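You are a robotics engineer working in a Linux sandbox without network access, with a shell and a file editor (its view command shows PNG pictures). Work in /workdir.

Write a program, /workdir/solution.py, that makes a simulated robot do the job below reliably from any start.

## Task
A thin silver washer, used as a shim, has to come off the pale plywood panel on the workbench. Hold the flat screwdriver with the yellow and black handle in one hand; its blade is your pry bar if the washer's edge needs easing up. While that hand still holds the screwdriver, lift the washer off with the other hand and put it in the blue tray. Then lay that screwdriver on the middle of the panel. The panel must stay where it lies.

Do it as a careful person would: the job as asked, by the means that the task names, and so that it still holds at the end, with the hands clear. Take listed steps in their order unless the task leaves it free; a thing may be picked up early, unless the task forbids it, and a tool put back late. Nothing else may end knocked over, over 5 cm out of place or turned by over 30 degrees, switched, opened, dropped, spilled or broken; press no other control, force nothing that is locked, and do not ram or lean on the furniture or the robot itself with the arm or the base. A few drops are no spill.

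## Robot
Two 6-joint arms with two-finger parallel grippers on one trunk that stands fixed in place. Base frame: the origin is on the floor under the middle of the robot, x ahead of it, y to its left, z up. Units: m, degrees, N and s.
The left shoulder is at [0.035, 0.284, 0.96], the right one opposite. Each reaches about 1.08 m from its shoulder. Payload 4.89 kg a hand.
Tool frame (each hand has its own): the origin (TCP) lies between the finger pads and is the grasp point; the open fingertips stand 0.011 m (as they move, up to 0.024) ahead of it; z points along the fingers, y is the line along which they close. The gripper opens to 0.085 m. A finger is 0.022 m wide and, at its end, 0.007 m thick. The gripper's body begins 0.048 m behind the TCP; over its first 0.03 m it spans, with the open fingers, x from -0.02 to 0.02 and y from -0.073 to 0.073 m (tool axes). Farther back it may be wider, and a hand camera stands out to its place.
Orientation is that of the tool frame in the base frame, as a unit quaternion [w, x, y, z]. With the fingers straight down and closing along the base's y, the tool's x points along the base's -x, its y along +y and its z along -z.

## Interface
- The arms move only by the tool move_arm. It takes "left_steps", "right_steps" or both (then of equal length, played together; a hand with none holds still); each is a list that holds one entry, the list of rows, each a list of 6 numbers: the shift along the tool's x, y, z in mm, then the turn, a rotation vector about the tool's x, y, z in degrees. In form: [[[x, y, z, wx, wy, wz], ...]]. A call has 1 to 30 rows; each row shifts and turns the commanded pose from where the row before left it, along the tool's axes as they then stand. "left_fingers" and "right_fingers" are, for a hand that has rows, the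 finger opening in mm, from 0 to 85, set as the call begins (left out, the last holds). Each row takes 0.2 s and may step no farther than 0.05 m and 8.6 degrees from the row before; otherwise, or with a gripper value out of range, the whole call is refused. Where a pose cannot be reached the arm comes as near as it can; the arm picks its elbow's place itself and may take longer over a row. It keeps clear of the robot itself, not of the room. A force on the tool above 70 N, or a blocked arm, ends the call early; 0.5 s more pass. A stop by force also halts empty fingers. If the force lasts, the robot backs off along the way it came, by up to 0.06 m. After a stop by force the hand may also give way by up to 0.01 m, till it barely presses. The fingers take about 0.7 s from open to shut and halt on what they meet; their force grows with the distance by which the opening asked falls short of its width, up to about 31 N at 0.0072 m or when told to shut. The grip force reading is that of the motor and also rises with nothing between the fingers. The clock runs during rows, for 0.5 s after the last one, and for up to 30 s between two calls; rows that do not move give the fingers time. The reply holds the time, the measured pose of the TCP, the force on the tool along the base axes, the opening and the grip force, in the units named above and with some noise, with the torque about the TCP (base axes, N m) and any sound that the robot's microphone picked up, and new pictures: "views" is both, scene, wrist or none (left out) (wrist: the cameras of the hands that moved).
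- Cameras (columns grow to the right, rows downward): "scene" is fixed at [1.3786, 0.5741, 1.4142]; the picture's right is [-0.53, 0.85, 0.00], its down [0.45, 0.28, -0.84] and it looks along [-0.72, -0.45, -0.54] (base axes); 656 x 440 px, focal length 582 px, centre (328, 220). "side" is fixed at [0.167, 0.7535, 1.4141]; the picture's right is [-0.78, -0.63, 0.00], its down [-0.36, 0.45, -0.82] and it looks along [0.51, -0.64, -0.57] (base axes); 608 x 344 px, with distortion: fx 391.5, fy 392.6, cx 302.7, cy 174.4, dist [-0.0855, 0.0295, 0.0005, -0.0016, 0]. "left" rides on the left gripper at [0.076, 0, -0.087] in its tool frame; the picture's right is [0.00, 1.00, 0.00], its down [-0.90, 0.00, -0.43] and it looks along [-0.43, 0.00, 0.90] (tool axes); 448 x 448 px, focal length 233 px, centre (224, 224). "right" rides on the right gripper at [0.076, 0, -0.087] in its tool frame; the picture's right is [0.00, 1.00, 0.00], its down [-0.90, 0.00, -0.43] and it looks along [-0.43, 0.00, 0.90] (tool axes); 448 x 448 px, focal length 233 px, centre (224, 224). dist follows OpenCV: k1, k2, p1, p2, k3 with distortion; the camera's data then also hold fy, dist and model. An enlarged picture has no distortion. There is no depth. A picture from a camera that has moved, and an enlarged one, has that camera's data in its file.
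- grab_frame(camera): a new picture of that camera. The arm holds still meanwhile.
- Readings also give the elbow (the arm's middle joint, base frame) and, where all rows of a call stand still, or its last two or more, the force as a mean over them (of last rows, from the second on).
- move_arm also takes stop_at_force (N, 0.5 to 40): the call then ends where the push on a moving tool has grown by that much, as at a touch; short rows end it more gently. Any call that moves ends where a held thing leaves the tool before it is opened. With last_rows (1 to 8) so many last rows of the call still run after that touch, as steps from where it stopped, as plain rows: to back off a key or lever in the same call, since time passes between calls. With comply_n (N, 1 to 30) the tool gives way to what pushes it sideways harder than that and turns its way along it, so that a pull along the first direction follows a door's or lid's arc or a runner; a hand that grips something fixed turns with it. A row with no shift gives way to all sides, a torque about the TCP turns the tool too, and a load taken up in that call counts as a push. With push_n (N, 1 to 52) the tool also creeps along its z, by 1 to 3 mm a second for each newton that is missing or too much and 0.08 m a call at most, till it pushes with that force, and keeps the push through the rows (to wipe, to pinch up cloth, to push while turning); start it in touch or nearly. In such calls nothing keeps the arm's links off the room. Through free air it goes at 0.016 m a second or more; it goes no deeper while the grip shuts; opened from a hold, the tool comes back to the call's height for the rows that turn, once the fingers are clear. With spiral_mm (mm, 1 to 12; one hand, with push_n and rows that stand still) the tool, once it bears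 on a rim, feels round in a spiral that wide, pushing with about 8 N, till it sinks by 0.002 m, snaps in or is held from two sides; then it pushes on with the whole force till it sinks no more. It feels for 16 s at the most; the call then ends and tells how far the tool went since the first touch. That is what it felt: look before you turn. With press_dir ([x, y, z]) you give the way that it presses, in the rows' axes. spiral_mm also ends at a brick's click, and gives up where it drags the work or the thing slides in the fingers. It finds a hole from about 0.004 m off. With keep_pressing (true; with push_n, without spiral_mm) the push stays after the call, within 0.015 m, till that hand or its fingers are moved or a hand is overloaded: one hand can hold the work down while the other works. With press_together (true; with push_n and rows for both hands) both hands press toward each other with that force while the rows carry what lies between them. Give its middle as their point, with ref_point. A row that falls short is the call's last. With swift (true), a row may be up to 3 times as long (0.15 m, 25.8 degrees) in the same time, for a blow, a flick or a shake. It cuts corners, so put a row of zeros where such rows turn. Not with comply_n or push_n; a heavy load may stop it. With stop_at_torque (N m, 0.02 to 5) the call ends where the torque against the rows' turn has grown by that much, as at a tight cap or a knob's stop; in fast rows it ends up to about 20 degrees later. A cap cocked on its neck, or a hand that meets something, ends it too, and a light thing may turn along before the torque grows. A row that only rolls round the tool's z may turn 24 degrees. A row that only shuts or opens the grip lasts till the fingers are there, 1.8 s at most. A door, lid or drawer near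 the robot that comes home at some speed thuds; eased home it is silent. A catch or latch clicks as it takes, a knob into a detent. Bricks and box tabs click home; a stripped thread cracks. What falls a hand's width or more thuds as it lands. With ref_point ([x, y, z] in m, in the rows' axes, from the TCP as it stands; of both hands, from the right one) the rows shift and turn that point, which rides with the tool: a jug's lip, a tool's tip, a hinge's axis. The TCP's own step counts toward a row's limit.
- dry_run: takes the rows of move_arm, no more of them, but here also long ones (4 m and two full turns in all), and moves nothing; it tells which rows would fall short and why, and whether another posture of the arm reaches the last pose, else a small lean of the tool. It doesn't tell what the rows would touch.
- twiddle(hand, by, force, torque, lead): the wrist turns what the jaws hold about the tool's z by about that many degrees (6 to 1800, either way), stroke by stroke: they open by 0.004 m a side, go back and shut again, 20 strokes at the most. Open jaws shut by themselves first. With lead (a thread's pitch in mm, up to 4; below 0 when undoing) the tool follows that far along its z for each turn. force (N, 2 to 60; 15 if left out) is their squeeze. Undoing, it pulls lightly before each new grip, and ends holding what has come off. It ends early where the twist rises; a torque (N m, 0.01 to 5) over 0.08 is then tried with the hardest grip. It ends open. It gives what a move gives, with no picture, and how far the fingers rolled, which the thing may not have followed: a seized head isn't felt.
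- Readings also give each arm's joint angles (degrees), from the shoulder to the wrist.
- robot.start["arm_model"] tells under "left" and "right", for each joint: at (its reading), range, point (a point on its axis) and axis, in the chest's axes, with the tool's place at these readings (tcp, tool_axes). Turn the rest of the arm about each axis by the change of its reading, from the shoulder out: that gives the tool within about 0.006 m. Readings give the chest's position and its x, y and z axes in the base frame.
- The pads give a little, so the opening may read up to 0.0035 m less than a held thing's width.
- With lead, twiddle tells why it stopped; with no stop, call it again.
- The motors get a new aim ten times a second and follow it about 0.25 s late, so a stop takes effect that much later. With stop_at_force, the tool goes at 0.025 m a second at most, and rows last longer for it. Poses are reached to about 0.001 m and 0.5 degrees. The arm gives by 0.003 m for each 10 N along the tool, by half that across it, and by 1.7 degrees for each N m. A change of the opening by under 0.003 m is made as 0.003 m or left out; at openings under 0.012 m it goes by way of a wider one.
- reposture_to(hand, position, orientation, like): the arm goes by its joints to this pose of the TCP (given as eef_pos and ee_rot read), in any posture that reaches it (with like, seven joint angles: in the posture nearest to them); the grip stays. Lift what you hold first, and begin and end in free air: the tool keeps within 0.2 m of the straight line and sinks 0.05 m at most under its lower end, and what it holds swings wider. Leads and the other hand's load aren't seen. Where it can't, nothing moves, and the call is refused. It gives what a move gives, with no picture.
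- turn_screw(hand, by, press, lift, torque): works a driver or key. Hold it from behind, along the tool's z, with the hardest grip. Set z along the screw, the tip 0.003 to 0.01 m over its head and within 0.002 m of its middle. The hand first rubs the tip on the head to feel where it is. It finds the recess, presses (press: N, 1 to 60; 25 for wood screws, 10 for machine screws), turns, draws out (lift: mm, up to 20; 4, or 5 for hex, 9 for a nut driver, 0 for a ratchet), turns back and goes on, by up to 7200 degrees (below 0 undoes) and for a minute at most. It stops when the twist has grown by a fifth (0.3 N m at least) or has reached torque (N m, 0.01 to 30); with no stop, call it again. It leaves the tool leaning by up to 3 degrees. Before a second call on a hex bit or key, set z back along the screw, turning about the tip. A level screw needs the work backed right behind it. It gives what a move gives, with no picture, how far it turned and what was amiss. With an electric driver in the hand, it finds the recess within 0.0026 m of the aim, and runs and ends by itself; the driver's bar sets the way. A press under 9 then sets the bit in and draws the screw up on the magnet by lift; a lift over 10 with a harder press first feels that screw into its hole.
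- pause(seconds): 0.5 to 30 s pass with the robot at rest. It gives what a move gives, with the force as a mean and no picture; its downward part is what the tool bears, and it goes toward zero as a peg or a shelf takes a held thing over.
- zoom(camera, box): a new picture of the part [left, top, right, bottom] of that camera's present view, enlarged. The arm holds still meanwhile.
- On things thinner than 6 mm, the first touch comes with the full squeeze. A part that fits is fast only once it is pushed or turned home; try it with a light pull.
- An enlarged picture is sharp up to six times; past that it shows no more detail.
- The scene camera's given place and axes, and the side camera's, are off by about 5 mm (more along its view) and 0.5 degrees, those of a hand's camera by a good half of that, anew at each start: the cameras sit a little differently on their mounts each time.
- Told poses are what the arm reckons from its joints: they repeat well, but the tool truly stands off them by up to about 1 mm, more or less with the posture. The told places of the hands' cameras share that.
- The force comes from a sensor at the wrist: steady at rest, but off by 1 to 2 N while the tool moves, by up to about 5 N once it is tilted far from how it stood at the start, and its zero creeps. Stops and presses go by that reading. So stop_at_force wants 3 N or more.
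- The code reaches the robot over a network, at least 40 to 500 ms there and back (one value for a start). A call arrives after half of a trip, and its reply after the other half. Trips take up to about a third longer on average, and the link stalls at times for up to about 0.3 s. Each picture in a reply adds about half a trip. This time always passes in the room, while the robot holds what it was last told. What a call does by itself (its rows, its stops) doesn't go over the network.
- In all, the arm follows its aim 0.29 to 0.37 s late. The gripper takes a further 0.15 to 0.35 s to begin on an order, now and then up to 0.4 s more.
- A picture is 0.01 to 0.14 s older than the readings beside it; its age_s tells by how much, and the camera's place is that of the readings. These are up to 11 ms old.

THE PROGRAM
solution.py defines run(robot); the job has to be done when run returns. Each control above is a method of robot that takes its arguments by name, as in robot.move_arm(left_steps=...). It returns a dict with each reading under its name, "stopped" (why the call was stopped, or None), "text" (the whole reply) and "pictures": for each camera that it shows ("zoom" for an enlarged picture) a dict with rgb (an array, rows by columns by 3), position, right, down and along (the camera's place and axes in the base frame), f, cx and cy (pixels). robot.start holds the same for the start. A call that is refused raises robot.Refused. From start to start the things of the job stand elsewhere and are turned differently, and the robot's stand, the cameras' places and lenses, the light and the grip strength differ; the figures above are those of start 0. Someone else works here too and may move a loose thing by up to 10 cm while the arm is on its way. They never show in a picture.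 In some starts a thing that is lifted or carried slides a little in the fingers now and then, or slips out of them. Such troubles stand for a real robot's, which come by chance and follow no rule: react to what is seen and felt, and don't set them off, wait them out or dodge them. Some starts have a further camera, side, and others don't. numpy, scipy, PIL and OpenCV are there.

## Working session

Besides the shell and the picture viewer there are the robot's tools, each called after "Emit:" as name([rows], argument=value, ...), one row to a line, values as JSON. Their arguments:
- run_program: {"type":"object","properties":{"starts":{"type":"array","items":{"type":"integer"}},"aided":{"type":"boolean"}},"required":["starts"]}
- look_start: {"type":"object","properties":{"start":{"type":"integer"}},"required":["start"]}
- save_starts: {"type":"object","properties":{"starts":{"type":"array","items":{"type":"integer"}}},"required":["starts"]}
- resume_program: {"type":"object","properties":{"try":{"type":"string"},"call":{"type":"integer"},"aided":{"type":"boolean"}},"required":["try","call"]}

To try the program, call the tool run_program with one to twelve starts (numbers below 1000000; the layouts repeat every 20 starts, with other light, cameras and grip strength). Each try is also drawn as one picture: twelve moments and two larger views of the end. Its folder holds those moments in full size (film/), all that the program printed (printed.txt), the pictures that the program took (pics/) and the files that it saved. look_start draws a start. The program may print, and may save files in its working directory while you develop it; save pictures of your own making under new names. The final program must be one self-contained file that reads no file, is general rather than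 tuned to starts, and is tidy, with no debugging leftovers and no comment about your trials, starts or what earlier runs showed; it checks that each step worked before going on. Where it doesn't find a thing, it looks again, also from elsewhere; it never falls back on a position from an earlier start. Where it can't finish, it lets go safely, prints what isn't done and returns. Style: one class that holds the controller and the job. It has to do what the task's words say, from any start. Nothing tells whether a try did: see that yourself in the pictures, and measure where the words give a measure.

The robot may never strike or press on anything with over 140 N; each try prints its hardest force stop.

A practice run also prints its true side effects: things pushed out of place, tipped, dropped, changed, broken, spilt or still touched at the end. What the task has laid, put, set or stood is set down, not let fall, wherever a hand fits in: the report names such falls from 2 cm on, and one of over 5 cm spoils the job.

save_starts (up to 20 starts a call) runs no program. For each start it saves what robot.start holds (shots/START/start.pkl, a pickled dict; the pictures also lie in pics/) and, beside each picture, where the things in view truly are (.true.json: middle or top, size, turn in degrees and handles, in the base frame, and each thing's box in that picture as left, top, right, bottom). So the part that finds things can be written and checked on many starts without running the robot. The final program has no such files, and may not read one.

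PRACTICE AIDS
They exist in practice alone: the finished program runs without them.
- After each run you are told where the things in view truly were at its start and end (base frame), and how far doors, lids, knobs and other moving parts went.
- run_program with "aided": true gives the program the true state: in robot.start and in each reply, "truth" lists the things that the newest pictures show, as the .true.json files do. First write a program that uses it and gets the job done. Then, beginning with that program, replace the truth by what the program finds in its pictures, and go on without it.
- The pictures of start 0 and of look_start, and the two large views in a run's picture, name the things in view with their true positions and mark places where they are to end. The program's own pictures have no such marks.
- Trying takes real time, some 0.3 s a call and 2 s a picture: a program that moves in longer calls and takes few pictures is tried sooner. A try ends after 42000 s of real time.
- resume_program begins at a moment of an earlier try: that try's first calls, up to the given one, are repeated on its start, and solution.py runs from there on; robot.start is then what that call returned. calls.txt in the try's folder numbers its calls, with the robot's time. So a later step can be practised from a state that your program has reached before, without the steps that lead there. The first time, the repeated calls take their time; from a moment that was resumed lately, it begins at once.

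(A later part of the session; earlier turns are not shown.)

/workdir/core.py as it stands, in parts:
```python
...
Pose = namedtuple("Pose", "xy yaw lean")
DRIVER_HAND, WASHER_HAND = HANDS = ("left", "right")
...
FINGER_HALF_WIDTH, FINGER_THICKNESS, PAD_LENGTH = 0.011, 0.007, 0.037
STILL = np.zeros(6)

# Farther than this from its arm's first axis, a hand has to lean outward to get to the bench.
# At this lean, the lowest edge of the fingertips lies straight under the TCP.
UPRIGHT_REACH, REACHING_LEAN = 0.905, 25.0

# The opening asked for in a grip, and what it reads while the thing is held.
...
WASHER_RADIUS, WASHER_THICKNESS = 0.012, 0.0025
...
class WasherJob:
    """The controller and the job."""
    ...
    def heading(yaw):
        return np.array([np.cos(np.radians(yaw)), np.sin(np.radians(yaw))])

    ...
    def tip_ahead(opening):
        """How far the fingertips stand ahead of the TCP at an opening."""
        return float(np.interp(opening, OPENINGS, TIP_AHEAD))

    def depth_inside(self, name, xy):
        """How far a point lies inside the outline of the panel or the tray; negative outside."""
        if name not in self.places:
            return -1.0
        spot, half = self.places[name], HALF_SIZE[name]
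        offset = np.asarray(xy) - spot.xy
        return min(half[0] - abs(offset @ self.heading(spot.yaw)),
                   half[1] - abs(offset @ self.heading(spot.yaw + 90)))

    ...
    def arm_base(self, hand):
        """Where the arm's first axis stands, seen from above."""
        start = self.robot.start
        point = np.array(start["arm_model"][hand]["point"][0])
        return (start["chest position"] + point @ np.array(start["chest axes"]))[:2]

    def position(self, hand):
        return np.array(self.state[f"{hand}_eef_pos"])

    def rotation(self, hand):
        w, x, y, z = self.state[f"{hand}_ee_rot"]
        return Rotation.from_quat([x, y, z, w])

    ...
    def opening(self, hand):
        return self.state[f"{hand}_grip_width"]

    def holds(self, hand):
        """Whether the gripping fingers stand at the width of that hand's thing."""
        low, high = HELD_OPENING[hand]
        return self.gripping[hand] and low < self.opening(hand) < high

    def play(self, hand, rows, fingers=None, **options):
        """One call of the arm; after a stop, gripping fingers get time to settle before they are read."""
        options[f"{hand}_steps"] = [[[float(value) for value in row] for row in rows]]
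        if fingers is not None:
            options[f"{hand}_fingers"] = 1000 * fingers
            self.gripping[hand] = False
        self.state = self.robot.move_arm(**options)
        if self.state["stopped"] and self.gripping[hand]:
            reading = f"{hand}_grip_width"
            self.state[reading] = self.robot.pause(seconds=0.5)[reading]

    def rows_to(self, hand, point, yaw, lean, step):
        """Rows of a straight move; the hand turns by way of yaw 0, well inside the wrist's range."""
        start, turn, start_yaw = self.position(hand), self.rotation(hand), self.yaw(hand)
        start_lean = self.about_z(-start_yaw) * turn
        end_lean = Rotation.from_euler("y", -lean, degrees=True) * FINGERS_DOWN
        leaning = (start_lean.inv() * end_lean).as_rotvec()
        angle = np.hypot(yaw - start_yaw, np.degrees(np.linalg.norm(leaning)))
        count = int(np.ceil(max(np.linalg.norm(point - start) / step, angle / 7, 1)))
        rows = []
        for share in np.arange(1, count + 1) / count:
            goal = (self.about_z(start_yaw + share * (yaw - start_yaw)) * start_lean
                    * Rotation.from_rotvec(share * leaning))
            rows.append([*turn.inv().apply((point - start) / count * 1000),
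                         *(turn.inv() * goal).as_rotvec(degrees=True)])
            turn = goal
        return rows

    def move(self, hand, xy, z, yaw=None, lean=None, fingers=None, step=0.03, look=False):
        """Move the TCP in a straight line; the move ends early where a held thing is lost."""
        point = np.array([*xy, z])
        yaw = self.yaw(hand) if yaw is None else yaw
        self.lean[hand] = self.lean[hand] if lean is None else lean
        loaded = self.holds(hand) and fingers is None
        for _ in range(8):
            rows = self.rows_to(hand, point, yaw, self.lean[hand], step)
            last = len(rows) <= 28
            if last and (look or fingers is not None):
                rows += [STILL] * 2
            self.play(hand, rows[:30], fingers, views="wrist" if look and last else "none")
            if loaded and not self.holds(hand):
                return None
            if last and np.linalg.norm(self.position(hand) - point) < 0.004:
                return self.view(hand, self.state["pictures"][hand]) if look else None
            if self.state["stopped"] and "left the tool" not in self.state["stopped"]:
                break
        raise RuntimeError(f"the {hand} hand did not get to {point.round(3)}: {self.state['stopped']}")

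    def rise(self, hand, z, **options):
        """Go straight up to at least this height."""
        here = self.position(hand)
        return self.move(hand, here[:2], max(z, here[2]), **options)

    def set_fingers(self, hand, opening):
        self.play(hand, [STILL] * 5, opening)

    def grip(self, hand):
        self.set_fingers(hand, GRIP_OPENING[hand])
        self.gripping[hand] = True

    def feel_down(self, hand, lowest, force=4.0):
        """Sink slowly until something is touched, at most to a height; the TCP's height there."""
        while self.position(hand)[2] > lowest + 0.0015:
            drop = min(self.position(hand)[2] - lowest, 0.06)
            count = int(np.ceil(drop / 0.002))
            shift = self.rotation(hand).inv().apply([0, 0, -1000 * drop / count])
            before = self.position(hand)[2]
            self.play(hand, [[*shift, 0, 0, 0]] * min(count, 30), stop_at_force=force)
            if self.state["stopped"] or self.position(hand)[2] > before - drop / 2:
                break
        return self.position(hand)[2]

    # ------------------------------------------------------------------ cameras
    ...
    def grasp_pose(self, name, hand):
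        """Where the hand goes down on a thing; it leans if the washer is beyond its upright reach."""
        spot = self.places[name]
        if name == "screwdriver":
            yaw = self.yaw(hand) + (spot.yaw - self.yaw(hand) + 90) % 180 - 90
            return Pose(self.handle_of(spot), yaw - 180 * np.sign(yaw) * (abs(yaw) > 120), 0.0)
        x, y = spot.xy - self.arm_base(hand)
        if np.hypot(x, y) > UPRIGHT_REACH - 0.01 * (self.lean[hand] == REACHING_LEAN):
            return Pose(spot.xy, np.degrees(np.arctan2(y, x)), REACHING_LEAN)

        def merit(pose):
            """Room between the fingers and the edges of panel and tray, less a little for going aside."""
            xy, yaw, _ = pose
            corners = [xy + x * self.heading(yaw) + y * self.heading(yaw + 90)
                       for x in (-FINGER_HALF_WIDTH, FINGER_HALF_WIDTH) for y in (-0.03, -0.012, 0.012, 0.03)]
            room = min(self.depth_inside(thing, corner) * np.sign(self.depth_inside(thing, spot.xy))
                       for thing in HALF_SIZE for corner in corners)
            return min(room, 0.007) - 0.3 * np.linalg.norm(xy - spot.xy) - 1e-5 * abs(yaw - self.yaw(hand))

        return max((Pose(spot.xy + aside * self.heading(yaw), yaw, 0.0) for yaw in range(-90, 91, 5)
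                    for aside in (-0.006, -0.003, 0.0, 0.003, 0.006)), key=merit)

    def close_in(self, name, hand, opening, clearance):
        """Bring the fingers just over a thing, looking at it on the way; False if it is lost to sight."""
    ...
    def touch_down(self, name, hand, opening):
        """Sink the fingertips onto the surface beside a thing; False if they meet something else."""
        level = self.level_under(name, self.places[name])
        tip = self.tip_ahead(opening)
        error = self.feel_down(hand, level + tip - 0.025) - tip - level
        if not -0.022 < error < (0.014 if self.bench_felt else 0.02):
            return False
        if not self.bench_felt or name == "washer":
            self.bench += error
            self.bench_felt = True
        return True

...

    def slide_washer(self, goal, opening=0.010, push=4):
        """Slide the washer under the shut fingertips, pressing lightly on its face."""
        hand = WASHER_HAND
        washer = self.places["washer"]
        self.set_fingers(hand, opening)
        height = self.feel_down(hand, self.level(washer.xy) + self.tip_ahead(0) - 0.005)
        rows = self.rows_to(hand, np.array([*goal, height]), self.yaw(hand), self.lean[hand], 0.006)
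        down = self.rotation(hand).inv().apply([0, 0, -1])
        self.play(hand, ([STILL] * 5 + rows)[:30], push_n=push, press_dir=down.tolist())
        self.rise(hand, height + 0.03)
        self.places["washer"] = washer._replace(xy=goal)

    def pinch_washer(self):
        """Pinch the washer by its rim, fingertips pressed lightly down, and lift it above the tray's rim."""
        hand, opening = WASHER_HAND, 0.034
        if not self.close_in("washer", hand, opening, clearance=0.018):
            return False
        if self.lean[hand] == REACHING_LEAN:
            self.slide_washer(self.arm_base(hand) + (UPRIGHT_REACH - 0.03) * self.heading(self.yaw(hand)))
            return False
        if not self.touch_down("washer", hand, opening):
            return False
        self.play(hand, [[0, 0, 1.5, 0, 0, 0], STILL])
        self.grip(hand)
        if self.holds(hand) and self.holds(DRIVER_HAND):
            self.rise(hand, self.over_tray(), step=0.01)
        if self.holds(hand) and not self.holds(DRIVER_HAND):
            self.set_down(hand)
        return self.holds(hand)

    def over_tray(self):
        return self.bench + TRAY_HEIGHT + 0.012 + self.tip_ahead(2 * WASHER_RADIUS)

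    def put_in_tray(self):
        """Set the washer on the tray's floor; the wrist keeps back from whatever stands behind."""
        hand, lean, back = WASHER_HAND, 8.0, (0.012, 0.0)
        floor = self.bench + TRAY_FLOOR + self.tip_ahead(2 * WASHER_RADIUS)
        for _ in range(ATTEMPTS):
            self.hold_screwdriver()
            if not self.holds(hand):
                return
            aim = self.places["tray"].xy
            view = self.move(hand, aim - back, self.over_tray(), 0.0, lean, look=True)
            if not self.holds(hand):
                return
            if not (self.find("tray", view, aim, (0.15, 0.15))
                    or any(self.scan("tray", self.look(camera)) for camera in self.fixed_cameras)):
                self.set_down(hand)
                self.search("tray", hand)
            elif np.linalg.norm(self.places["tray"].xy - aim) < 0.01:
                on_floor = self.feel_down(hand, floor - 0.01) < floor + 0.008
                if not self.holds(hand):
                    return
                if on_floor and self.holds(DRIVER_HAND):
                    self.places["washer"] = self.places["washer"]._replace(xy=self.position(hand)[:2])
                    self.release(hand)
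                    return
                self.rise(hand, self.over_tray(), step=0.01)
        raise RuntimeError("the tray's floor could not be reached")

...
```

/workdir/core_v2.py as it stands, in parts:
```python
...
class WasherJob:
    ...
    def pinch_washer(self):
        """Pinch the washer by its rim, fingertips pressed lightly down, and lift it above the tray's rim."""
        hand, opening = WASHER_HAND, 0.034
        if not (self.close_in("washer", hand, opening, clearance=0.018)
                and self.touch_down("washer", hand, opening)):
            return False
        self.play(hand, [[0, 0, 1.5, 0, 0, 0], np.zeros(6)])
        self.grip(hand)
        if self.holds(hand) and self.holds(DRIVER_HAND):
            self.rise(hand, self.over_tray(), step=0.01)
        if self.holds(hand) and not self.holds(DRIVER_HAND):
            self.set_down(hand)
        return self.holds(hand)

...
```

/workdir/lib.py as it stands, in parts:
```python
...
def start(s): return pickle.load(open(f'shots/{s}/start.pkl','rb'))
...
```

```bash
cd /workdir && sed -n 28,45p runs/010_start0/calls.txt | cut -c1-400; echo; tail -15 runs/010_start0/log.txt | cut -c1-330; echo; cat runs/010_start0/printed.txt; ls runs/010_start0 runs/010_start0/pics | head -40
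```

```text
28 48.7 s move_arm
29 52.5 s move_arm
30 53.6 s pause
31 55.7 s move_arm
32 57.0 s move_arm
33 58.0 s move_arm
34 60.0 s move_arm
35 62.5 s move_arm
36 63.6 s move_arm
37 65.7 s move_arm
38 66.6 s move_arm
39 67.7 s pause

  41.5 right n=12 f=None [0.8674, -0.1157, 0.7854] yaw=25 F=[-0.9, -0.2, 0.2] wL=0.0853 wR=0.0293 TOUCH stopped in row 10 (right hand): the force on the tool changed by as much as was asked; the commanded pose now  
  42.6 right n= 2 f=None [0.8672, -0.1158, 0.7849] yaw=25 F=[-1.7, -0.4, 2.8] wL=0.0853 wR=0.0345   
  45.1 right n= 5 f=0.021 [0.8673, -0.1157, 0.7858] yaw=25 F=[-1.2, -1.0, 5.6] wL=0.0853 wR=0.0235   
  46.5 right n= 3 f=None [0.867, -0.1159, 0.8094] yaw=25 F=[0.5, -0.4, -1.0] wL=0.0853 wR=0.0235   
  47.6 right n= 2 f=None [0.8669, -0.175, 0.8122] yaw=25 F=[0.0, 0.2, -0.8] wL=0.0853 wR=0.0235   
  48.7 right n= 2 f=None [0.8675, -0.1164, 0.8125] yaw=25 F=[0.0, -1.4, -0.3] wL=0.0853 wR=0.0235   
  52.5 right n=19 f=None [0.8676, -0.1161, 0.7858] yaw=25 F=[-0.1, -0.3, 0.7] wL=0.0853 wR=0.0235 TOUCH stopped in row 16 (right hand): the force on the tool changed by as much as was asked; the commanded pose now  
  55.7 right n= 5 f=0.0375 [0.8676, -0.1161, 0.7858] yaw=25 F=[0.1, 0.2, -0.6] wL=0.0853 wR=0.0377   
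  57.0 right n= 3 f=None [0.8673, -0.1159, 0.8256] yaw=25 F=[-1.0, 0.3, -0.5] wL=0.0853 wR=0.0377   
  58.0 right n= 1 f=None [0.8673, -0.1158, 0.8256] yaw=25 F=[-1.3, 0.6, -0.7] wL=0.0853 wR=0.0377   
  60.0 right n= 3 f=0.034 [0.8662, -0.1179, 0.7974] yaw=25 F=[0.0, -0.3, -0.2] wL=0.0853 wR=0.0336   
  62.5 right n=12 f=None [0.8661, -0.1179, 0.7853] yaw=25 F=[-0.5, -0.9, -0.4] wL=0.0853 wR=0.0336 TOUCH stopped in row 10 (right hand): the force on the tool changed by as much as was asked; the commanded pose now  
  63.6 right n= 2 f=None [0.8662, -0.1179, 0.7852] yaw=25 F=[-1.6, -1.1, 3.3] wL=0.0853 wR=0.0336   
  65.7 right n= 5 f=0.021 [0.8661, -0.1177, 0.7859] yaw=25 F=[-1.5, -1.0, 5.6] wL=0.0853 wR=0.0232   
  66.6 right n= 3 f=None [0.8657, -0.1176, 0.7862] yaw=25 F=[-0.8, -0.4, -0.7] wL=0.0853 wR=0.0232  stopped in row 2 (right hand): the force on the tool passed its limit at 70 N (the readings are from after the 

6 -0.001 z=0.7848 closed z=0.7858 w=0.0215 closeFAIL [29. 61.] 0
6 0.001 z=0.7855 closed z=0.7859 w=0.0241 OK [3. 1.] 0
6 0.003 z=0.7854 closed z=0.7858 w=0.0235 OK [ 1. -1.] 0
Traceback (most recent call last):
  File "solution.py", line 790, in run
    j.rise(h, 0.812, step=0.01); res = "liftFAIL"
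    ~~~~~~^^^^^^^^^^^^^^^^^^^^^
  File "solution.py", line 201, in rise
    return self.move(hand, here[:2], max(z, here[2]), **options)
           ~~~~~~~~~^^^^^^^^^^^^^^^^^^^^^^^^^^^^^^^^^^^^^^^^^^^^
  File "solution.py", line 196, in move
    raise RuntimeError(f"the {hand} hand did not get to {point.round(3)}: {self.state['stopped']}")
RuntimeError: the right hand did not get to [ 0.866 -0.118  0.812]: stopped in row 2 (right hand): the force on the tool passed its limit at 70 N (the readings are from after the stop); the commanded pose is now the measured one
runs/010_start0:
calls.txt
film
film.png
log.txt
pics
printed.txt
solution.py

runs/010_start0/pics:
000_left.json
000_left.png
000_right.json
000_right.png
000_scene.json
000_scene.png
000_side.json
000_side.png
002_right.json
002_right.png
011_right.json
011_right.png
026_right.json
026_right.png
042_right.json
042_right.png
```

```bash
cd /workdir && grep -n -i -B4 -A2 "force\b.*N\|over 70\|above" runs/00[3-9]_*/log.txt | grep -v TOUCH | cut -c1-300 | head -60
```

```text
runs/006_start21/log.txt-29-      fit screwdriver camz=0.947 lev=0.7505 half=0.13 [0.7448 0.5647] yaw=340.0 score=0.82 
runs/006_start21/log.txt-30-  29.1 left  n= 4 f=0.05 [0.6889, 0.5849, 0.8173] yaw=-20 F=[0.7, -0.3, 0.1] wL=0.0505 wR=0.0853   
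runs/006_start21/log.txt-31-      fit screwdriver camz=0.904 lev=0.7505 half=0.03 [0.7435 0.5661] yaw=340.0 score=0.78 
runs/006_start21/log.txt-32-  30.5 left  n= 1 f=None [0.6866, 0.5866, 0.8132] yaw=-20 F=[0.6, 0.1, 0.6] wL=0.0505 wR=0.0853   
runs/006_start21/log.txt-34-  37.0 left  n= 1 f=None [0.6868, 0.5865, 0.7763] yaw=-20 F=[0.2, 0.3, -0.4] wL=0.0505 wR=0.0853   
runs/006_start21/log.txt-35-  39.5 left  n= 5 f=0.0 [0.6864, 0.5868, 0.7761] yaw=-20 F=[0.2, -0.1, -0.3] wL=0.03 wR=0.0853   
--
runs/006_start21/log.txt-43-      fit washer camz=0.959 lev=0.7612 half=0.13 [ 0.862  -0.2013] yaw=0.0 score=22.54 
runs/006_start21/log.txt-44-  54.4 right n= 5 f=0.034 [0.8623, -0.202, 0.8022] yaw=-0 F=[0.3, 0.2, -0.3] wL=0.03 wR=0.0345   
runs/006_start21/log.txt-45-      fit washer camz=0.890 lev=0.7612 half=0.03 [ 0.862  -0.2013] yaw=0.0 score=17.75 
runs/006_start21/log.txt-46-  55.8 right n= 1 f=None [0.8618, -0.2009, 0.7979] yaw=-0 F=[-0.1, -0.1, -0.3] wL=0.03 wR=0.0345   
runs/006_start21/log.txt-48-  59.6 right n= 2 f=None [0.8622, -0.2006, 0.7847] yaw=-0 F=[-0.8, 0.0, 4.4] wL=0.03 wR=0.0345   
runs/006_start21/log.txt-49-  62.4 right n= 5 f=0.021 [0.862, -0.2004, 0.7857] yaw=-0 F=[-0.1, 0.0, 4.3] wL=0.03 wR=0.0232   
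runs/006_start21/log.txt-50-  63.8 right n= 3 f=None [0.8617, -0.2007, 0.81] yaw=-0 F=[0.1, 0.3, -0.4] wL=0.03 wR=0.0232   
runs/006_start21/log.txt-51-  66.3 right n= 8 f=None [0.7984, -0.3658, 0.8134] yaw=-0 F=[0.3, 0.2, -0.6] wL=0.03 wR=0.0232   
runs/006_start21/log.txt-52-      fit tray camz=0.890 lev=0.7509 half=0.15 [ 0.8107 -0.3667] yaw=159.0 score=0.63 
runs/006_start21/log.txt-54-  73.4 right n= 5 f=0.0372 [0.7972, -0.3662, 0.7797] yaw=-0 F=[0.2, -0.2, 0.1] wL=0.03 wR=0.0375   
runs/006_start21/log.txt-55-  75.0 right n= 3 f=None [0.7978, -0.3656, 0.8197] yaw=0 F=[-0.3, 0.0, -0.7] wL=0.03 wR=0.0375   
--
runs/006_start21/log.txt-61-  84.4 right n=11 f=None [0.6269, -0.3678, 1.1012] yaw=-0 F=[-0.7, 0.3, -0.1] wL=0.03 wR=0.0853   
runs/006_start21/log.txt-62-  91.2 left  n=30 f=None [0.8083, 0.0562, 0.8145] yaw=-90 F=[0.3, 0.0, -1.3] wL=0.03 wR=0.0853   
runs/006_start21/log.txt-63-  92.2 left  n= 1 f=None [0.8078, 0.0437, 0.8137] yaw=-90 F=[-0.1, 0.4, -0.9] wL=0.03 wR=0.0853   
runs/006_start21/log.txt-64-  93.3 left  n= 1 f=None [0.8082, 0.0424, 0.8135] yaw=-90 F=[0.2, 0.1, -0.9] wL=0.03 wR=0.0853   
runs/006_start21/log.txt-66-  99.7 left  n= 5 f=0.044 [0.8077, 0.0423, 0.7876] yaw=-90 F=[0.2, -0.3, 0.6] wL=0.044 wR=0.0853   
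runs/006_start21/log.txt-67- 101.2 left  n= 3 f=None [0.8076, 0.0426, 0.8278] yaw=-90 F=[-0.2, -0.5, -0.3] wL=0.044 wR=0.0853   
--
runs/006_start22/log.txt-29-      fit screwdriver camz=0.945 lev=0.7525 half=0.13 [0.7693 0.3787] yaw=100.0 score=0.76 
runs/006_start22/log.txt-30-  29.0 left  n= 4 f=0.05 [0.7796, 0.3194, 0.8194] yaw=-80 F=[-0.2, 0.3, 0.0] wL=0.0505 wR=0.0853   
runs/006_start22/log.txt-31-      fit screwdriver camz=0.903 lev=0.7525 half=0.03 [0.7707 0.3787] yaw=99.0 score=0.76 
runs/006_start22/log.txt-32-  30.3 left  n= 1 f=None [0.7799, 0.3195, 0.8154] yaw=-81 F=[0.0, 0.1, 0.2] wL=0.0505 wR=0.0853   
runs/006_start22/log.txt-34-  37.0 left  n= 1 f=None [0.7808, 0.3193, 0.776] yaw=-81 F=[0.3, 0.2, -0.1] wL=0.0505 wR=0.0853   
runs/006_start22/log.txt-35-  39.2 left  n= 5 f=0.0 [0.7806, 0.3192, 0.7758] yaw=-81 F=[-0.1, 0.0, 0.0] wL=0.0335 wR=0.0853   
--
runs/006_start22/log.txt-43-      fit washer camz=0.961 lev=0.7611 half=0.13 [ 0.7193 -0.0767] yaw=0.0 score=21.46 
runs/006_start22/log.txt-44-  56.4 right n= 5 f=0.034 [0.7198, -0.0767, 0.8021] yaw=-0 F=[-0.1, 0.0, 0.1] wL=0.0335 wR=0.034   
runs/006_start22/log.txt-45-      fit washer camz=0.892 lev=0.7611 half=0.03 [ 0.7193 -0.0767] yaw=0.0 score=15.41 
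runs/006_start22/log.txt-46-  57.5 right n= 1 f=None [0.719, -0.0764, 0.7985] yaw=0 F=[0.2, 0.1, 0.3] wL=0.0335 wR=0.034   
runs/006_start22/log.txt-48-  61.1 right n= 2 f=None [0.7188, -0.0765, 0.7845] yaw=0 F=[-0.7, -0.7, 2.8] wL=0.0335 wR=0.034   
runs/006_start22/log.txt-49-  63.4 right n= 5 f=0.021 [0.7188, -0.0764, 0.7853] yaw=0 F=[-0.2, -0.6, 5.1] wL=0.0335 wR=0.0235   
runs/006_start22/log.txt-50-  64.8 right n= 3 f=None [0.7187, -0.0762, 0.8096] yaw=0 F=[0.0, 0.1, -0.5] wL=0.0335 wR=0.0235   
runs/006_start22/log.txt-51-  67.9 right n=12 f=None [0.6722, -0.3652, 0.8134] yaw=-0 F=[0.6, 0.0, 0.1] wL=0.0335 wR=0.0235   
runs/006_start22/log.txt-52-      fit tray camz=0.892 lev=0.7505 half=0.15 [ 0.6827 -0.3693] yaw=168.0 score=0.63 
runs/006_start22/log.txt-54-  74.8 right n= 5 f=0.0375 [0.6723, -0.365, 0.7795] yaw=-0 F=[0.4, -0.1, 0.0] wL=0.0335 wR=0.0381   
runs/006_start22/log.txt-55-  76.1 right n= 3 f=None [0.6719, -0.3653, 0.8198] yaw=-0 F=[-0.4, -0.1, -0.4] wL=0.0335 wR=0.0381   
--
runs/006_start22/log.txt-68-      fit screwdriver camz=0.954 lev=0.7615 half=0.13 [0.7507 0.0783] yaw=270.0 score=0.79 
runs/006_start22/log.txt-69- 105.4 left  n= 4 f=0.05 [0.7502, 0.1378, 0.8277] yaw=90 F=[0.1, -0.7, 0.4] wL=0.0505 wR=0.0853   
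runs/006_start22/log.txt-70-      fit screwdriver camz=0.910 lev=0.7615 half=0.03 [0.7507 0.0783] yaw=270.0 score=0.74 
runs/006_start22/log.txt-71- 106.8 left  n= 1 f=None [0.7509, 0.1387, 0.8244] yaw=90 F=[0.3, 0.4, 0.0] wL=0.0505 wR=0.0853   
runs/006_start22/log.txt-73- 113.3 left  n= 1 f=None [0.7511, 0.1387, 0.7864] yaw=90 F=[-0.4, -0.3, -0.4] wL=0.0505 wR=0.0853   
runs/006_start22/log.txt-74- 115.7 left  n= 5 f=0.0 [0.7512, 0.1387, 0.7865] yaw=90 F=[-1.0, 0.1, -0.2] wL=0.0335 wR=0.0853   
--
runs/006_start22/log.txt-81-      fit screwdriver camz=0.954 lev=0.7615 half=0.13 [0.7501 0.0816] yaw=265.0 score=0.80 
runs/006_start22/log.txt-82- 131.2 left  n= 4 f=0.05 [0.7548, 0.1413, 0.8285] yaw=85 F=[0.3, 0.3, -0.3] wL=0.0505 wR=0.0853   
runs/006_start22/log.txt-83-      fit screwdriver camz=0.911 lev=0.7615 half=0.03 [0.7501 0.0816] yaw=265.0 score=0.74 
runs/006_start22/log.txt-84- 132.5 left  n= 1 f=None [0.7561, 0.1417, 0.8234] yaw=85 F=[0.0, 0.4, -0.3] wL=0.0505 wR=0.0853   
runs/006_start22/log.txt-86- 138.8 left  n= 1 f=None [0.7554, 0.1421, 0.7863] yaw=85 F=[-0.7, 0.2, -0.4] wL=0.0505 wR=0.0853   
runs/006_start22/log.txt-87- 141.1 left  n= 5 f=0.0 [0.7553, 0.142, 0.7864] yaw=85 F=[-1.0, 0.0, 0.0] wL=0.0332 wR=0.0853   
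--
runs/006_start22/log.txt-94-      fit screwdriver camz=0.955 lev=0.7615 half=0.13 [0.7609 0.0887] yaw=282.0 score=0.85 
```

```bash
cd /workdir && cat > solution.py <<'EOF'
import numpy as np
from scipy.spatial.transform import Rotation as R
def show(t):
    print(t["time"], t["right_eef_pos"], t["right_ft_force"], t["right_moment"], t["right_grip_width"], t["right_gripper_force"], t["stopped"], flush=True)
def run(robot):
    t = robot.start; show(t)
    w, x, y, z = t["right_ee_rot"]; r = R.from_quat([x, y, z, w])
    d = r.inv().apply([0, 0, (0.812 - t["right_eef_pos"][2]) * 1000 / 3])
    t = robot.move_arm(right_steps=[[[*map(float, d), 0, 0, 0]] * 3], views="wrist"); show(t); print(t["text"])
EOF
```

```text
(no output)
```

Emit:
resume_program(try="010_start0", call=37, aided=true)

```text
start 0: the program ran to its end; ended at 67 s after 1 calls; force stops 1, the hardest at 70 N; side effects: washer is still touched; picture: runs/011_start0/film.png
truly, at the start (base frame, m): flat screwdriver middle [0.701, 0.473, 0.765], turned 88.0 degrees; washer middle [0.83, -0.18, 0.762], turned 85.0 degrees; parts tray middle [0.73, -0.4, 0.763], turned 90.0 degrees; plywood back blank middle [0.76, -0.065, 0.755], turned 0.0 degrees; spray bottle trigger middle [0.873, -0.4, 0.975], turned to -0.0 degrees (shut 0.0, open 20.0); castor middle [0.911, 0.222, 0.776], turned 80.0 degrees; third swivel hood of the base middle [0.937, 0.228, 0.776], turned to -0.0 degrees (shut 0.0, open 360.0); spray bottle middle [0.91, -0.4, 0.885], turned 0.0 degrees; third twin wheel of the base middle [0.956, 0.232, 0.776], turned to 0.0 degrees (shut 0.0, open 360.0); long screw middle [0.903, 0.348, 0.759], turned 27.0 degrees
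truly, at the end (base frame, m): flat screwdriver middle [0.701, 0.473, 0.765], turned 88.0 degrees; washer middle [0.862, -0.12, 0.762], turned 101.0 degrees; parts tray middle [0.73, -0.4, 0.763], turned 90.0 degrees; plywood back blank middle [0.76, -0.065, 0.755], turned 0.0 degrees; spares drawer middle [0.785, 0.04, 0.625], slid to 0.0 (shut 0.0, open 0.36); spray bottle middle [0.91, -0.4, 0.885], turned 0.0 degrees; spray bottle trigger middle [0.873, -0.4, 0.975], turned to -0.0 degrees (shut 0.0, open 20.0); castor middle [0.911, 0.222, 0.776], turned 80.0 degrees; third swivel hood of the base middle [0.937, 0.228, 0.776], turned to -0.0 degrees (shut 0.0, open 360.0); third twin wheel of the base middle [0.956, 0.232, 0.776], turned to 0.0 degrees (shut 0.0, open 360.0); five-star base middle [1.255, -0.13, 0.789], turned 0.0 degrees; castor middle [1.031, 0.208, 0.776], turned 100.0 degrees; fourth swivel hood of the base middle [1.053, 0.224, 0.776], turned to -0.0 degrees (shut 0.0, open 360.0); fourth twin wheel of the base middle [1.07, 0.234, 0.776], turned to 0.0 degrees (shut 0.0, open 360.0); long screw middle [0.903, 0.348, 0.759], turned 27.0 degrees
truly, parts that move: spray bottle trigger turns from 0 (shut) to 20 (open) degrees: -0 at the start, -0 to -0 on the way, -0 at the end; third swivel hood of the base turns from 0 (shut) to 360 (open) degrees: -0 at the start, -0 to -0 on the way, -0 at the end; third twin wheel of the base turns from 0 (shut) to 360 (open) degrees: 0 at the start, 0 to 0 on the way, 0 at the end; spares drawer slides from 0 (shut) to 360 (open) mm: 0 at the start, 0 to 0 on the way, 0 at the end; fourth swivel hood of the base turns from 0 (shut) to 360 (open) degrees: -0 at the start, -0 to -0 on the way, -0 at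 the end; fourth twin wheel of the base turns from 0 (shut) to 360 (open) degrees: 0 at the start, 0 to 0 on the way, 0 at the end
65.7 [0.8661, -0.1176, 0.7857] [-1.5, -1.0, 5.6] [-0.04, -0.03, 0.03] 0.0232 16.9 None
66.6 [0.8657, -0.1175, 0.786] [-0.8, -0.4, -0.7] [0.09, -0.12, 0.02] 0.0232 16.8 stopped in row 2 (right hand): the force on the tool passed its limit at 70 N (the readings are from after the stop); the commanded pose is now the measured one
time: 66.6
left_eef_pos: [0.6382, 0.1784, 1.0741]
left_ee_rot: [0.0, 0.0, 1.0, 0.0]
left_ft_force: [0.2, 0.4, 0.9]
left_moment: [-0.06, 0.03, 0.0]
left_grip_width: 0.0853
left_gripper_force: 0.0
left_joint angles: [10.3, 16.9, 0.0, 80.5, 97.4, 90.0, 10.3]
left_elbow: [0.18, 0.3909, 1.3671]
right_eef_pos: [0.8657, -0.1175, 0.786]
right_ee_rot: [0.051, -0.216, 0.975, 0.013]
right_ft_force: [-0.8, -0.4, -0.7]
right_moment: [0.09, -0.12, 0.02]
right_grip_width: 0.0232
right_gripper_force: 16.8
right_joint angles: [11.2, 59.6, 0.0, 54.2, 119.5, 88.4, -13.8]
right_elbow: [0.4181, -0.3421, 1.175]
right joints allow a turn about the tool's z of: [180.0, -160.0]
chest position: [0.0, -0.0, 0.96]
chest axes: [[1.0, 0.0, 0.0], [0.0, 1.0, 0.0], [0.0, 0.0, 1.0]]
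stops so far: 1, the hardest at 70 N
stopped in row 2 (right hand): the force on the tool passed its limit at 70 N (the readings are from after the stop); the commanded pose is now the measured one
```

```bash
cd /workdir && cat > solution.py <<'EOF'
import numpy as np
from scipy.spatial.transform import Rotation as R
def show(t):
    print(t["time"], t["right_eef_pos"], t["right_ft_force"], t["right_moment"], t["right_grip_width"], t["right_gripper_force"], t["stopped"], [(x["centre"], x["tilt"]) for x in t.get("truth") or [] if x["name"] in ("washer", "plywood back blank")], flush=True)
def run(robot):
    t = robot.start; show(t)
    w, x, y, z = t["right_ee_rot"]; r = R.from_quat([x, y, z, w])
    for i in range(14):
        d = r.inv().apply([0, 0, 0.7 if i < 10 else 3])
        t = robot.move_arm(right_steps=[[[*map(float, d), 0, 0, 0]] + [[0] * 6] * 2], views="wrist" if i % 3 == 2 else "none"); show(t)
EOF
```

```text
(no output)
```

Emit:
resume_program(try="010_start0", call=37, aided=true)

```text
start 0: the program ran to its end; ended at 84 s after 14 calls; force stops 0; side effects: washer is still touched; picture: runs/012_start0/film.png
truly, at the start (base frame, m): flat screwdriver middle [0.701, 0.473, 0.765], turned 88.0 degrees; washer middle [0.83, -0.18, 0.762], turned 85.0 degrees; parts tray middle [0.73, -0.4, 0.763], turned 90.0 degrees; plywood back blank middle [0.76, -0.065, 0.755], turned 0.0 degrees; spray bottle trigger middle [0.873, -0.4, 0.975], turned to -0.0 degrees (shut 0.0, open 20.0); castor middle [0.911, 0.222, 0.776], turned 80.0 degrees; third swivel hood of the base middle [0.937, 0.228, 0.776], turned to -0.0 degrees (shut 0.0, open 360.0); spray bottle middle [0.91, -0.4, 0.885], turned 0.0 degrees; third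 twin wheel of the base middle [0.956, 0.232, 0.776], turned to 0.0 degrees (shut 0.0, open 360.0); long screw middle [0.903, 0.348, 0.759], turned 27.0 degrees
truly, at the end (base frame, m): flat screwdriver middle [0.701, 0.473, 0.765], turned 88.0 degrees; washer middle [0.863, -0.12, 0.778], turned 101.0 degrees; parts tray middle [0.73, -0.4, 0.763], turned 90.0 degrees; plywood back blank middle [0.76, -0.065, 0.755], turned 0.0 degrees; spares drawer middle [0.785, 0.04, 0.625], slid to 0.0 (shut 0.0, open 0.36); spray bottle middle [0.91, -0.4, 0.885], turned 0.0 degrees; spray bottle trigger middle [0.873, -0.4, 0.975], turned to -0.0 degrees (shut 0.0, open 20.0); castor middle [0.911, 0.222, 0.776], turned 80.0 degrees; third swivel hood of the base middle [0.937, 0.228, 0.776], turned to -0.0 degrees (shut 0.0, open 360.0); third twin wheel of the base middle [0.956, 0.232, 0.776], turned to 0.0 degrees (shut 0.0, open 360.0); five-star base middle [1.255, -0.13, 0.789], turned 0.0 degrees; castor middle [1.031, 0.208, 0.776], turned 100.0 degrees; fourth swivel hood of the base middle [1.053, 0.224, 0.776], turned to -0.0 degrees (shut 0.0, open 360.0); fourth twin wheel of the base middle [1.07, 0.234, 0.776], turned to 0.0 degrees (shut 0.0, open 360.0); long screw middle [0.903, 0.348, 0.759], turned 27.0 degrees
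truly, parts that move: spray bottle trigger turns from 0 (shut) to 20 (open) degrees: -0 at the start, -0 to -0 on the way, -0 at the end; third swivel hood of the base turns from 0 (shut) to 360 (open) degrees: -0 at the start, -0 to -0 on the way, -0 at the end; third twin wheel of the base turns from 0 (shut) to 360 (open) degrees: 0 at the start, 0 to 0 on the way, 0 at the end; spares drawer slides from 0 (shut) to 360 (open) mm: 0 at the start, 0 to 0 on the way, 0 at the end; fourth swivel hood of the base turns from 0 (shut) to 360 (open) degrees: -0 at the start, -0 to -0 on the way, -0 at the end; fourth twin wheel of the base turns from 0 (shut) to 360 (open) degrees: 0 at the start, 0 to 0 on the way, 0 at the end
65.7 [0.8661, -0.1176, 0.7857] [-1.5, -1.0, 5.6] [-0.04, -0.03, 0.03] 0.0232 16.9 None [([0.863, -0.12, 0.762], 0), ([0.76, -0.065, 0.755], 90)]
67.1 [0.8662, -0.1176, 0.7857] [-1.1, -1.3, 3.9] [0.07, -0.06, 0.05] 0.0232 17.2 None [([0.863, -0.12, 0.762], 0), ([0.76, -0.065, 0.755], 90)]
68.4 [0.866, -0.1175, 0.7859] [-0.5, 0.0, 2.8] [-0.01, -0.01, 0.02] 0.0232 16.6 None [([0.863, -0.12, 0.762], 0), ([0.76, -0.065, 0.755], 90)]
69.7 [0.866, -0.1175, 0.7859] [-0.6, -0.4, 2.8] [0.03, -0.02, 0.03] 0.0232 16.6 None [([0.863, -0.12, 0.762], 0), ([0.76, -0.065, 0.755], 90)]
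71.1 [0.866, -0.1174, 0.786] [-0.4, -0.2, -0.4] [0.02, -0.05, 0.02] 0.0232 16.8 None [([0.863, -0.12, 0.762], 0), ([0.76, -0.065, 0.755], 90)]
72.4 [0.8662, -0.1173, 0.7872] [0.1, 0.0, -1.1] [-0.01, 0.01, 0.01] 0.0232 16.1 None [([0.863, -0.12, 0.763], 0), ([0.76, -0.065, 0.755], 90)]
73.7 [0.8662, -0.1173, 0.7872] [-0.2, -0.4, -1.0] [0.05, -0.03, 0.01] 0.0232 17.1 None [([0.863, -0.12, 0.763], 0), ([0.76, -0.065, 0.755], 90)]
75.1 [0.8662, -0.1174, 0.7882] [0.1, -0.5, -0.8] [0.08, 0.0, 0.02] 0.0232 17.0 None [([0.863, -0.12, 0.764], 0), ([0.76, -0.065, 0.755], 90)]
76.4 [0.866, -0.1172, 0.7891] [0.4, -0.5, -0.8] [0.07, 0.06, 0.03] 0.0232 16.8 None [([0.863, -0.12, 0.765], 0), ([0.76, -0.065, 0.755], 90)]
77.7 [0.866, -0.1172, 0.789] [0.0, -0.8, -1.1] [0.11, -0.01, 0.03] 0.0232 16.8 None [([0.863, -0.12, 0.765], 0), ([0.76, -0.065, 0.755], 90)]
79.1 [0.8659, -0.1175, 0.7901] [0.4, -0.7, -1.5] [0.11, 0.05, 0.03] 0.0232 16.5 None [([0.863, -0.12, 0.766], 0), ([0.76, -0.065, 0.755], 90)]
80.4 [0.866, -0.1172, 0.7933] [-0.5, 0.5, -1.0] [-0.08, -0.07, 0.0] 0.0232 16.7 None [([0.863, -0.12, 0.769], 0), ([0.76, -0.065, 0.755], 90)]
81.8 [0.8659, -0.1172, 0.7962] [0.4, 0.2, -1.1] [-0.02, 0.05, 0.01] 0.0232 16.7 None [([0.863, -0.12, 0.772], 0), ([0.76, -0.065, 0.755], 90)]
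83.1 [0.8659, -0.1172, 0.7992] [-0.3, -0.8, -1.0] [0.12, -0.04, 0.01] 0.0232 17.3 None [([0.863, -0.12, 0.775], 0), ([0.76, -0.065, 0.755], 90)]
84.4 [0.8658, -0.1173, 0.8022] [-0.9, -0.3, -1.5] [0.04, -0.14, 0.0] 0.0232 17.3 None [([0.863, -0.12, 0.778], 0), ([0.76, -0.065, 0.755], 90)]
```

```bash
cd /workdir && cat > lift_tpl.py <<'EOF'
import numpy as np
from scipy.spatial.transform import Rotation as R
def show(t):
    print(t["time"], t["right_eef_pos"], t["right_ft_force"], t["right_grip_width"], t["stopped"], flush=True)
def run(robot):
    t = robot.start
    w, x, y, z = t["right_ee_rot"]; r = R.from_quat([x, y, z, w])
    rows = [[*map(float, r.inv().apply([0, 0, d])), 0, 0, 0] for d in STEPS]
    t = robot.move_arm(right_steps=[rows]); show(t)
EOF
(cat lift_tpl.py; echo "STEPS=[1]*5+[7]*3") > solution.py
```

```text
(no output)
```

Emit:
resume_program(try="010_start0", call=37)

```text
start 0: the program ran to its end; ended at 68 s after 1 calls; force stops 0; side effects: washer is still touched; picture: runs/013_start0/film.png
truly, at the start (base frame, m): flat screwdriver middle [0.701, 0.473, 0.765], turned 88.0 degrees; washer middle [0.83, -0.18, 0.762], turned 85.0 degrees; parts tray middle [0.73, -0.4, 0.763], turned 90.0 degrees; plywood back blank middle [0.76, -0.065, 0.755], turned 0.0 degrees; spray bottle trigger middle [0.873, -0.4, 0.975], turned to -0.0 degrees (shut 0.0, open 20.0); castor middle [0.911, 0.222, 0.776], turned 80.0 degrees; third swivel hood of the base middle [0.937, 0.228, 0.776], turned to -0.0 degrees (shut 0.0, open 360.0); spray bottle middle [0.91, -0.4, 0.885], turned 0.0 degrees; third twin wheel of the base middle [0.956, 0.232, 0.776], turned to 0.0 degrees (shut 0.0, open 360.0); long screw middle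 [0.903, 0.348, 0.759], turned 27.0 degrees
truly, at the end (base frame, m): flat screwdriver middle [0.701, 0.473, 0.765], turned 88.0 degrees; washer middle [0.862, -0.12, 0.786], turned 101.0 degrees; parts tray middle [0.73, -0.4, 0.763], turned 90.0 degrees; plywood back blank middle [0.76, -0.065, 0.755], turned 0.0 degrees; spares drawer middle [0.785, 0.04, 0.625], slid to 0.0 (shut 0.0, open 0.36); spray bottle middle [0.91, -0.4, 0.885], turned 0.0 degrees; spray bottle trigger middle [0.873, -0.4, 0.975], turned to -0.0 degrees (shut 0.0, open 20.0); castor middle [0.911, 0.222, 0.776], turned 80.0 degrees; third swivel hood of the base middle [0.937, 0.228, 0.776], turned to -0.0 degrees (shut 0.0, open 360.0); third twin wheel of the base middle [0.956, 0.232, 0.776], turned to 0.0 degrees (shut 0.0, open 360.0); five-star base middle [1.255, -0.13, 0.789], turned 0.0 degrees; castor middle [1.031, 0.208, 0.776], turned 100.0 degrees; fourth swivel hood of the base middle [1.053, 0.224, 0.776], turned to -0.0 degrees (shut 0.0, open 360.0); fourth twin wheel of the base middle [1.07, 0.234, 0.776], turned to 0.0 degrees (shut 0.0, open 360.0); long screw middle [0.903, 0.348, 0.759], turned 27.0 degrees
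truly, parts that move: spray bottle trigger turns from 0 (shut) to 20 (open) degrees: -0 at the start, -0 to -0 on the way, -0 at the end; third swivel hood of the base turns from 0 (shut) to 360 (open) degrees: -0 at the start, -0 to -0 on the way, -0 at the end; third twin wheel of the base turns from 0 (shut) to 360 (open) degrees: 0 at the start, 0 to 0 on the way, 0 at the end; spares drawer slides from 0 (shut) to 360 (open) mm: 0 at the start, 0 to 0 on the way, 0 at the end; fourth swivel hood of the base turns from 0 (shut) to 360 (open) degrees: -0 at the start, -0 to -0 on the way, -0 at the end; fourth twin wheel of the base turns from 0 (shut) to 360 (open) degrees: 0 at the start, 0 to 0 on the way, 0 at the end
68.1 [0.8658, -0.1176, 0.8094] [-0.5, -0.6, -0.9] 0.0232 None
```

```bash
cd /workdir && (cat lift_tpl.py; echo "STEPS=[8]*3") > solution.py
```

```text
(no output)
```

Emit:
resume_program(try="010_start0", call=37)

```text
start 0: the program ran to its end; ended at 67 s after 1 calls; force stops 0; side effects: washer is still touched; picture: runs/014_start0/film.png
truly, at the start (base frame, m): flat screwdriver middle [0.701, 0.473, 0.765], turned 88.0 degrees; washer middle [0.83, -0.18, 0.762], turned 85.0 degrees; parts tray middle [0.73, -0.4, 0.763], turned 90.0 degrees; plywood back blank middle [0.76, -0.065, 0.755], turned 0.0 degrees; spray bottle trigger middle [0.873, -0.4, 0.975], turned to -0.0 degrees (shut 0.0, open 20.0); castor middle [0.911, 0.222, 0.776], turned 80.0 degrees; third swivel hood of the base middle [0.937, 0.228, 0.776], turned to -0.0 degrees (shut 0.0, open 360.0); spray bottle middle [0.91, -0.4, 0.885], turned 0.0 degrees; third twin wheel of the base middle [0.956, 0.232, 0.776], turned to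 0.0 degrees (shut 0.0, open 360.0); long screw middle [0.903, 0.348, 0.759], turned 27.0 degrees
truly, at the end (base frame, m): flat screwdriver middle [0.701, 0.473, 0.765], turned 88.0 degrees; washer middle [0.862, -0.12, 0.783], turned 101.0 degrees; parts tray middle [0.73, -0.4, 0.763], turned 90.0 degrees; plywood back blank middle [0.76, -0.065, 0.755], turned 0.0 degrees; spares drawer middle [0.785, 0.04, 0.625], slid to 0.0 (shut 0.0, open 0.36); spray bottle middle [0.91, -0.4, 0.885], turned 0.0 degrees; spray bottle trigger middle [0.873, -0.4, 0.975], turned to -0.0 degrees (shut 0.0, open 20.0); castor middle [0.911, 0.222, 0.776], turned 80.0 degrees; third swivel hood of the base middle [0.937, 0.228, 0.776], turned to -0.0 degrees (shut 0.0, open 360.0); third twin wheel of the base middle [0.956, 0.232, 0.776], turned to 0.0 degrees (shut 0.0, open 360.0); five-star base middle [1.255, -0.13, 0.789], turned 0.0 degrees; castor middle [1.031, 0.208, 0.776], turned 100.0 degrees; fourth swivel hood of the base middle [1.053, 0.224, 0.776], turned to -0.0 degrees (shut 0.0, open 360.0); fourth twin wheel of the base middle [1.07, 0.234, 0.776], turned to 0.0 degrees (shut 0.0, open 360.0); long screw middle [0.903, 0.348, 0.759], turned 27.0 degrees
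truly, parts that move: spray bottle trigger turns from 0 (shut) to 20 (open) degrees: -0 at the start, -0 to -0 on the way, -0 at the end; third swivel hood of the base turns from 0 (shut) to 360 (open) degrees: -0 at the start, -0 to -0 on the way, -0 at the end; third twin wheel of the base turns from 0 (shut) to 360 (open) degrees: 0 at the start, 0 to 0 on the way, 0 at the end; spares drawer slides from 0 (shut) to 360 (open) mm: 0 at the start, 0 to 0 on the way, 0 at the end; fourth swivel hood of the base turns from 0 (shut) to 360 (open) degrees: -0 at the start, -0 to -0 on the way, -0 at the end; fourth twin wheel of the base turns from 0 (shut) to 360 (open) degrees: 0 at the start, 0 to 0 on the way, 0 at the end
67.1 [0.8656, -0.1174, 0.807] [-0.5, -0.3, -1.3] 0.0232 None
```

```bash
cd /workdir && cp core.py core_v3.py && python3 - <<'EOF'
s = open('core.py').read()
def rep(a, b):
    global s
    assert s.count(a) == 1, (s.count(a), a)
    s = s.replace(a, b)

rep('''# Farther than this from its arm's first axis, a hand has to lean outward to get to the bench.
# At this lean, the lowest edge of the fingertips lies straight under the TCP.
UPRIGHT_REACH, REACHING_LEAN = 0.905, 25.0
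''', '''# How far from its arm's first axis an upright hand gets over the bench, and what leaning outward adds.
UPRIGHT_REACH, REACH_PER_DEGREE, MOST_LEAN = 0.900, 0.004, 25.0
''')

rep('''    def depth_inside(self, name, xy):''', '''    def lowest_edge(self, opening, lean):
        """How far outward of the TCP and how far below it the leaning fingertips' lowest edge lies."""
        cos, sin = self.heading(lean)
        tip = self.tip_ahead(opening)
        return tip * sin - FINGER_HALF_WIDTH * cos, tip * cos + FINGER_HALF_WIDTH * sin

    def depth_inside(self, name, xy):''')

rep('''    def play(self, hand, rows, fingers=None, **options):''', '''    def met_something(self):
        """Whether a force or a blocked arm ended the last call."""
        return bool(self.state["stopped"]) and "left the tool" not in self.state["stopped"]

    def play(self, hand, rows, fingers=None, **options):''')

rep('''    def rows_to(self, hand, point, yaw, lean, step):''', '''    def rows_up(self, hand, height, step):
        """Rows that shift the hand straight up, or down for a negative height."""
        count = int(np.ceil(abs(height) / step))
        return [[*self.rotation(hand).inv().apply([0, 0, 1000 * height / count]), 0, 0, 0]] * count

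    def rows_to(self, hand, point, yaw, lean, step):''')

rep('''            if self.state["stopped"] and "left the tool" not in self.state["stopped"]:
                break
''', '''            if self.met_something():
                break
''')

rep('''        while self.position(hand)[2] > lowest + 0.0015:
            drop = min(self.position(hand)[2] - lowest, 0.06)
            count = int(np.ceil(drop / 0.002))
            shift = self.rotation(hand).inv().apply([0, 0, -1000 * drop / count])
            before = self.position(hand)[2]
            self.play(hand, [[*shift, 0, 0, 0]] * min(count, 30), stop_at_force=force)
            if self.state["stopped"] or self.position(hand)[2] > before - drop / 2:
                break
        return self.position(hand)[2]
''', '''        loaded = self.holds(hand)
        for _ in range(6):
            drop = self.position(hand)[2] - lowest
            if drop < 0.0015 or self.holds(hand) != loaded:
                break
            self.play(hand, self.rows_up(hand, -drop, 0.002)[:30], stop_at_force=force)
            if self.met_something():
                break
        return self.position(hand)[2]
''')

rep('''        x, y = spot.xy - self.arm_base(hand)
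        if np.hypot(x, y) > UPRIGHT_REACH - 0.01 * (self.lean[hand] == REACHING_LEAN):
            return Pose(spot.xy, np.degrees(np.arctan2(y, x)), REACHING_LEAN)
''', '''        x, y = spot.xy - self.arm_base(hand)
        outward = np.degrees(np.arctan2(y, x))
        lean = min((np.hypot(x, y) - UPRIGHT_REACH) / REACH_PER_DEGREE, MOST_LEAN)
        if lean > 0:
            # Leaning pads get down to the washer's rim only close to their lowest edge.
            edge, _ = self.lowest_edge(2 * WASHER_RADIUS, lean)
            inset = min(FINGER_HALF_WIDTH, 0.0007 / np.tan(np.radians(lean)))
            return Pose(spot.xy - (edge + inset) * self.heading(outward), outward, lean)
''')
rep("1e-5 * abs(yaw - self.yaw(hand))", "1e-5 * abs(yaw - outward)")

rep('''        tip = self.tip_ahead(opening)
        error = self.feel_down(hand, level + tip - 0.025) - tip - level
''', '''        _, tip = self.lowest_edge(opening, self.lean[hand])
        error = self.feel_down(hand, level + tip - 0.025) - tip - level
''')

i, j = s.index("    def slide_washer("), s.index("    def pinch_washer(")
s = s[:i] + s[j:]

rep('''        if not self.close_in("washer", hand, opening, clearance=0.018):
            return False
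        if self.lean[hand] == REACHING_LEAN:
            self.slide_washer(self.arm_base(hand) + (UPRIGHT_REACH - 0.03) * self.heading(self.yaw(hand)))
            return False
        if not self.touch_down("washer", hand, opening):
            return False
        self.play(hand, [[0, 0, 1.5, 0, 0, 0], STILL])
        self.grip(hand)
        if self.holds(hand) and self.holds(DRIVER_HAND):
            self.rise(hand, self.over_tray(), step=0.01)
''', '''        if not (self.close_in("washer", hand, opening, clearance=0.018)
                and self.touch_down("washer", hand, opening)):
            return False
        self.play(hand, self.rows_up(hand, -0.0015, 0.002) + [STILL])
        self.grip(hand)
        if self.holds(hand) and self.holds(DRIVER_HAND):
            self.play(hand, self.rows_up(hand, 0.006, 0.001))
        if self.holds(hand) and self.holds(DRIVER_HAND):
            self.rise(hand, self.over_tray(), step=0.01)
''')
rep("hand, lean, back = WASHER_HAND, 8.0, (0.012, 0.0)", "hand, back = WASHER_HAND, (0.012, 0.0)\n        lean = max(self.lean[hand], 8.0)")
open('core.py', 'w').write(s)
EOF
cat > exp5.py <<'EOF'

def run(robot):
    j = WasherJob(robot); j.bench = 0.761; h = "right"
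    T = lambda st, n: [t for t in st["truth"] if t["name"] == n][0]
    W = np.array(T(robot.start, "washer")["centre"])[:2]
    rng = np.random.default_rng(int(W[0] * 1e4 + robot.start["right_eef_pos"][2] * 1e4))
    def locate(W):
        W = W - max(0, np.linalg.norm(W - j.arm_base(h)) - 0.89) * j.heading(25)
        j.move(h, W, 0.86, 0.0, 3.0, fingers=0.06, look=True)
        return np.array(T(j.state, "washer")["centre"])[:2]
    W = locate(W); W = locate(W)
    count = {}
    for i in range(N):
        style = STYLES[i % len(STYLES)]
        if np.linalg.norm(W - j.arm_base(h)) > 0.915: print("too far"); break
        yaw = rng.uniform(0, 40)
        j.move(h, W + rng.uniform(-0.001, 0.001, 2), 0.790, yaw, 0.0, fingers=0.034)
        z = j.feel_down(h, 0.775)
        j.play(h, j.rows_up(h, -0.0015, 0.002) + [STILL])
        j.grip(h); res = "closeFAIL"; w0 = j.opening(h)
        if j.holds(h):
            if style == "fast": j.play(h, j.rows_up(h, 0.0175, 0.0088))
            if style == "slow": j.play(h, j.rows_up(h, 0.006, 0.001))
            if style == "felt": j.play(h, j.rows_up(h, 0.008, 0.002), stop_at_force=15)
            res = "OK" if j.holds(h) else "liftFAIL"
            if j.met_something():
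                res += " STOP " + j.state["stopped"][:90]; print(i, style, res, w0, j.opening(h), j.position(h))
            if j.holds(h): j.feel_down(h, 0.775)
        held = j.holds(h); W = j.position(h)[:2]
        j.set_fingers(h, 0.034); j.play(h, j.rows_up(h, 0.006, 0.01))
        if not held:
            j.rise(h, 0.83); W = locate(W)
            if T(j.state, "washer")["centre"][2] < 0.76: print("off panel"); break
        k = (style, res[:12]); count[k] = count.get(k, 0) + 1
    print(sorted(count.items()))
EOF
(cat core.py hooks.py exp5.py; echo 'N=45; STYLES=("fast","slow","felt")') > solution.py; python3 -m py_compile solution.py
```

```text
(no output)
```

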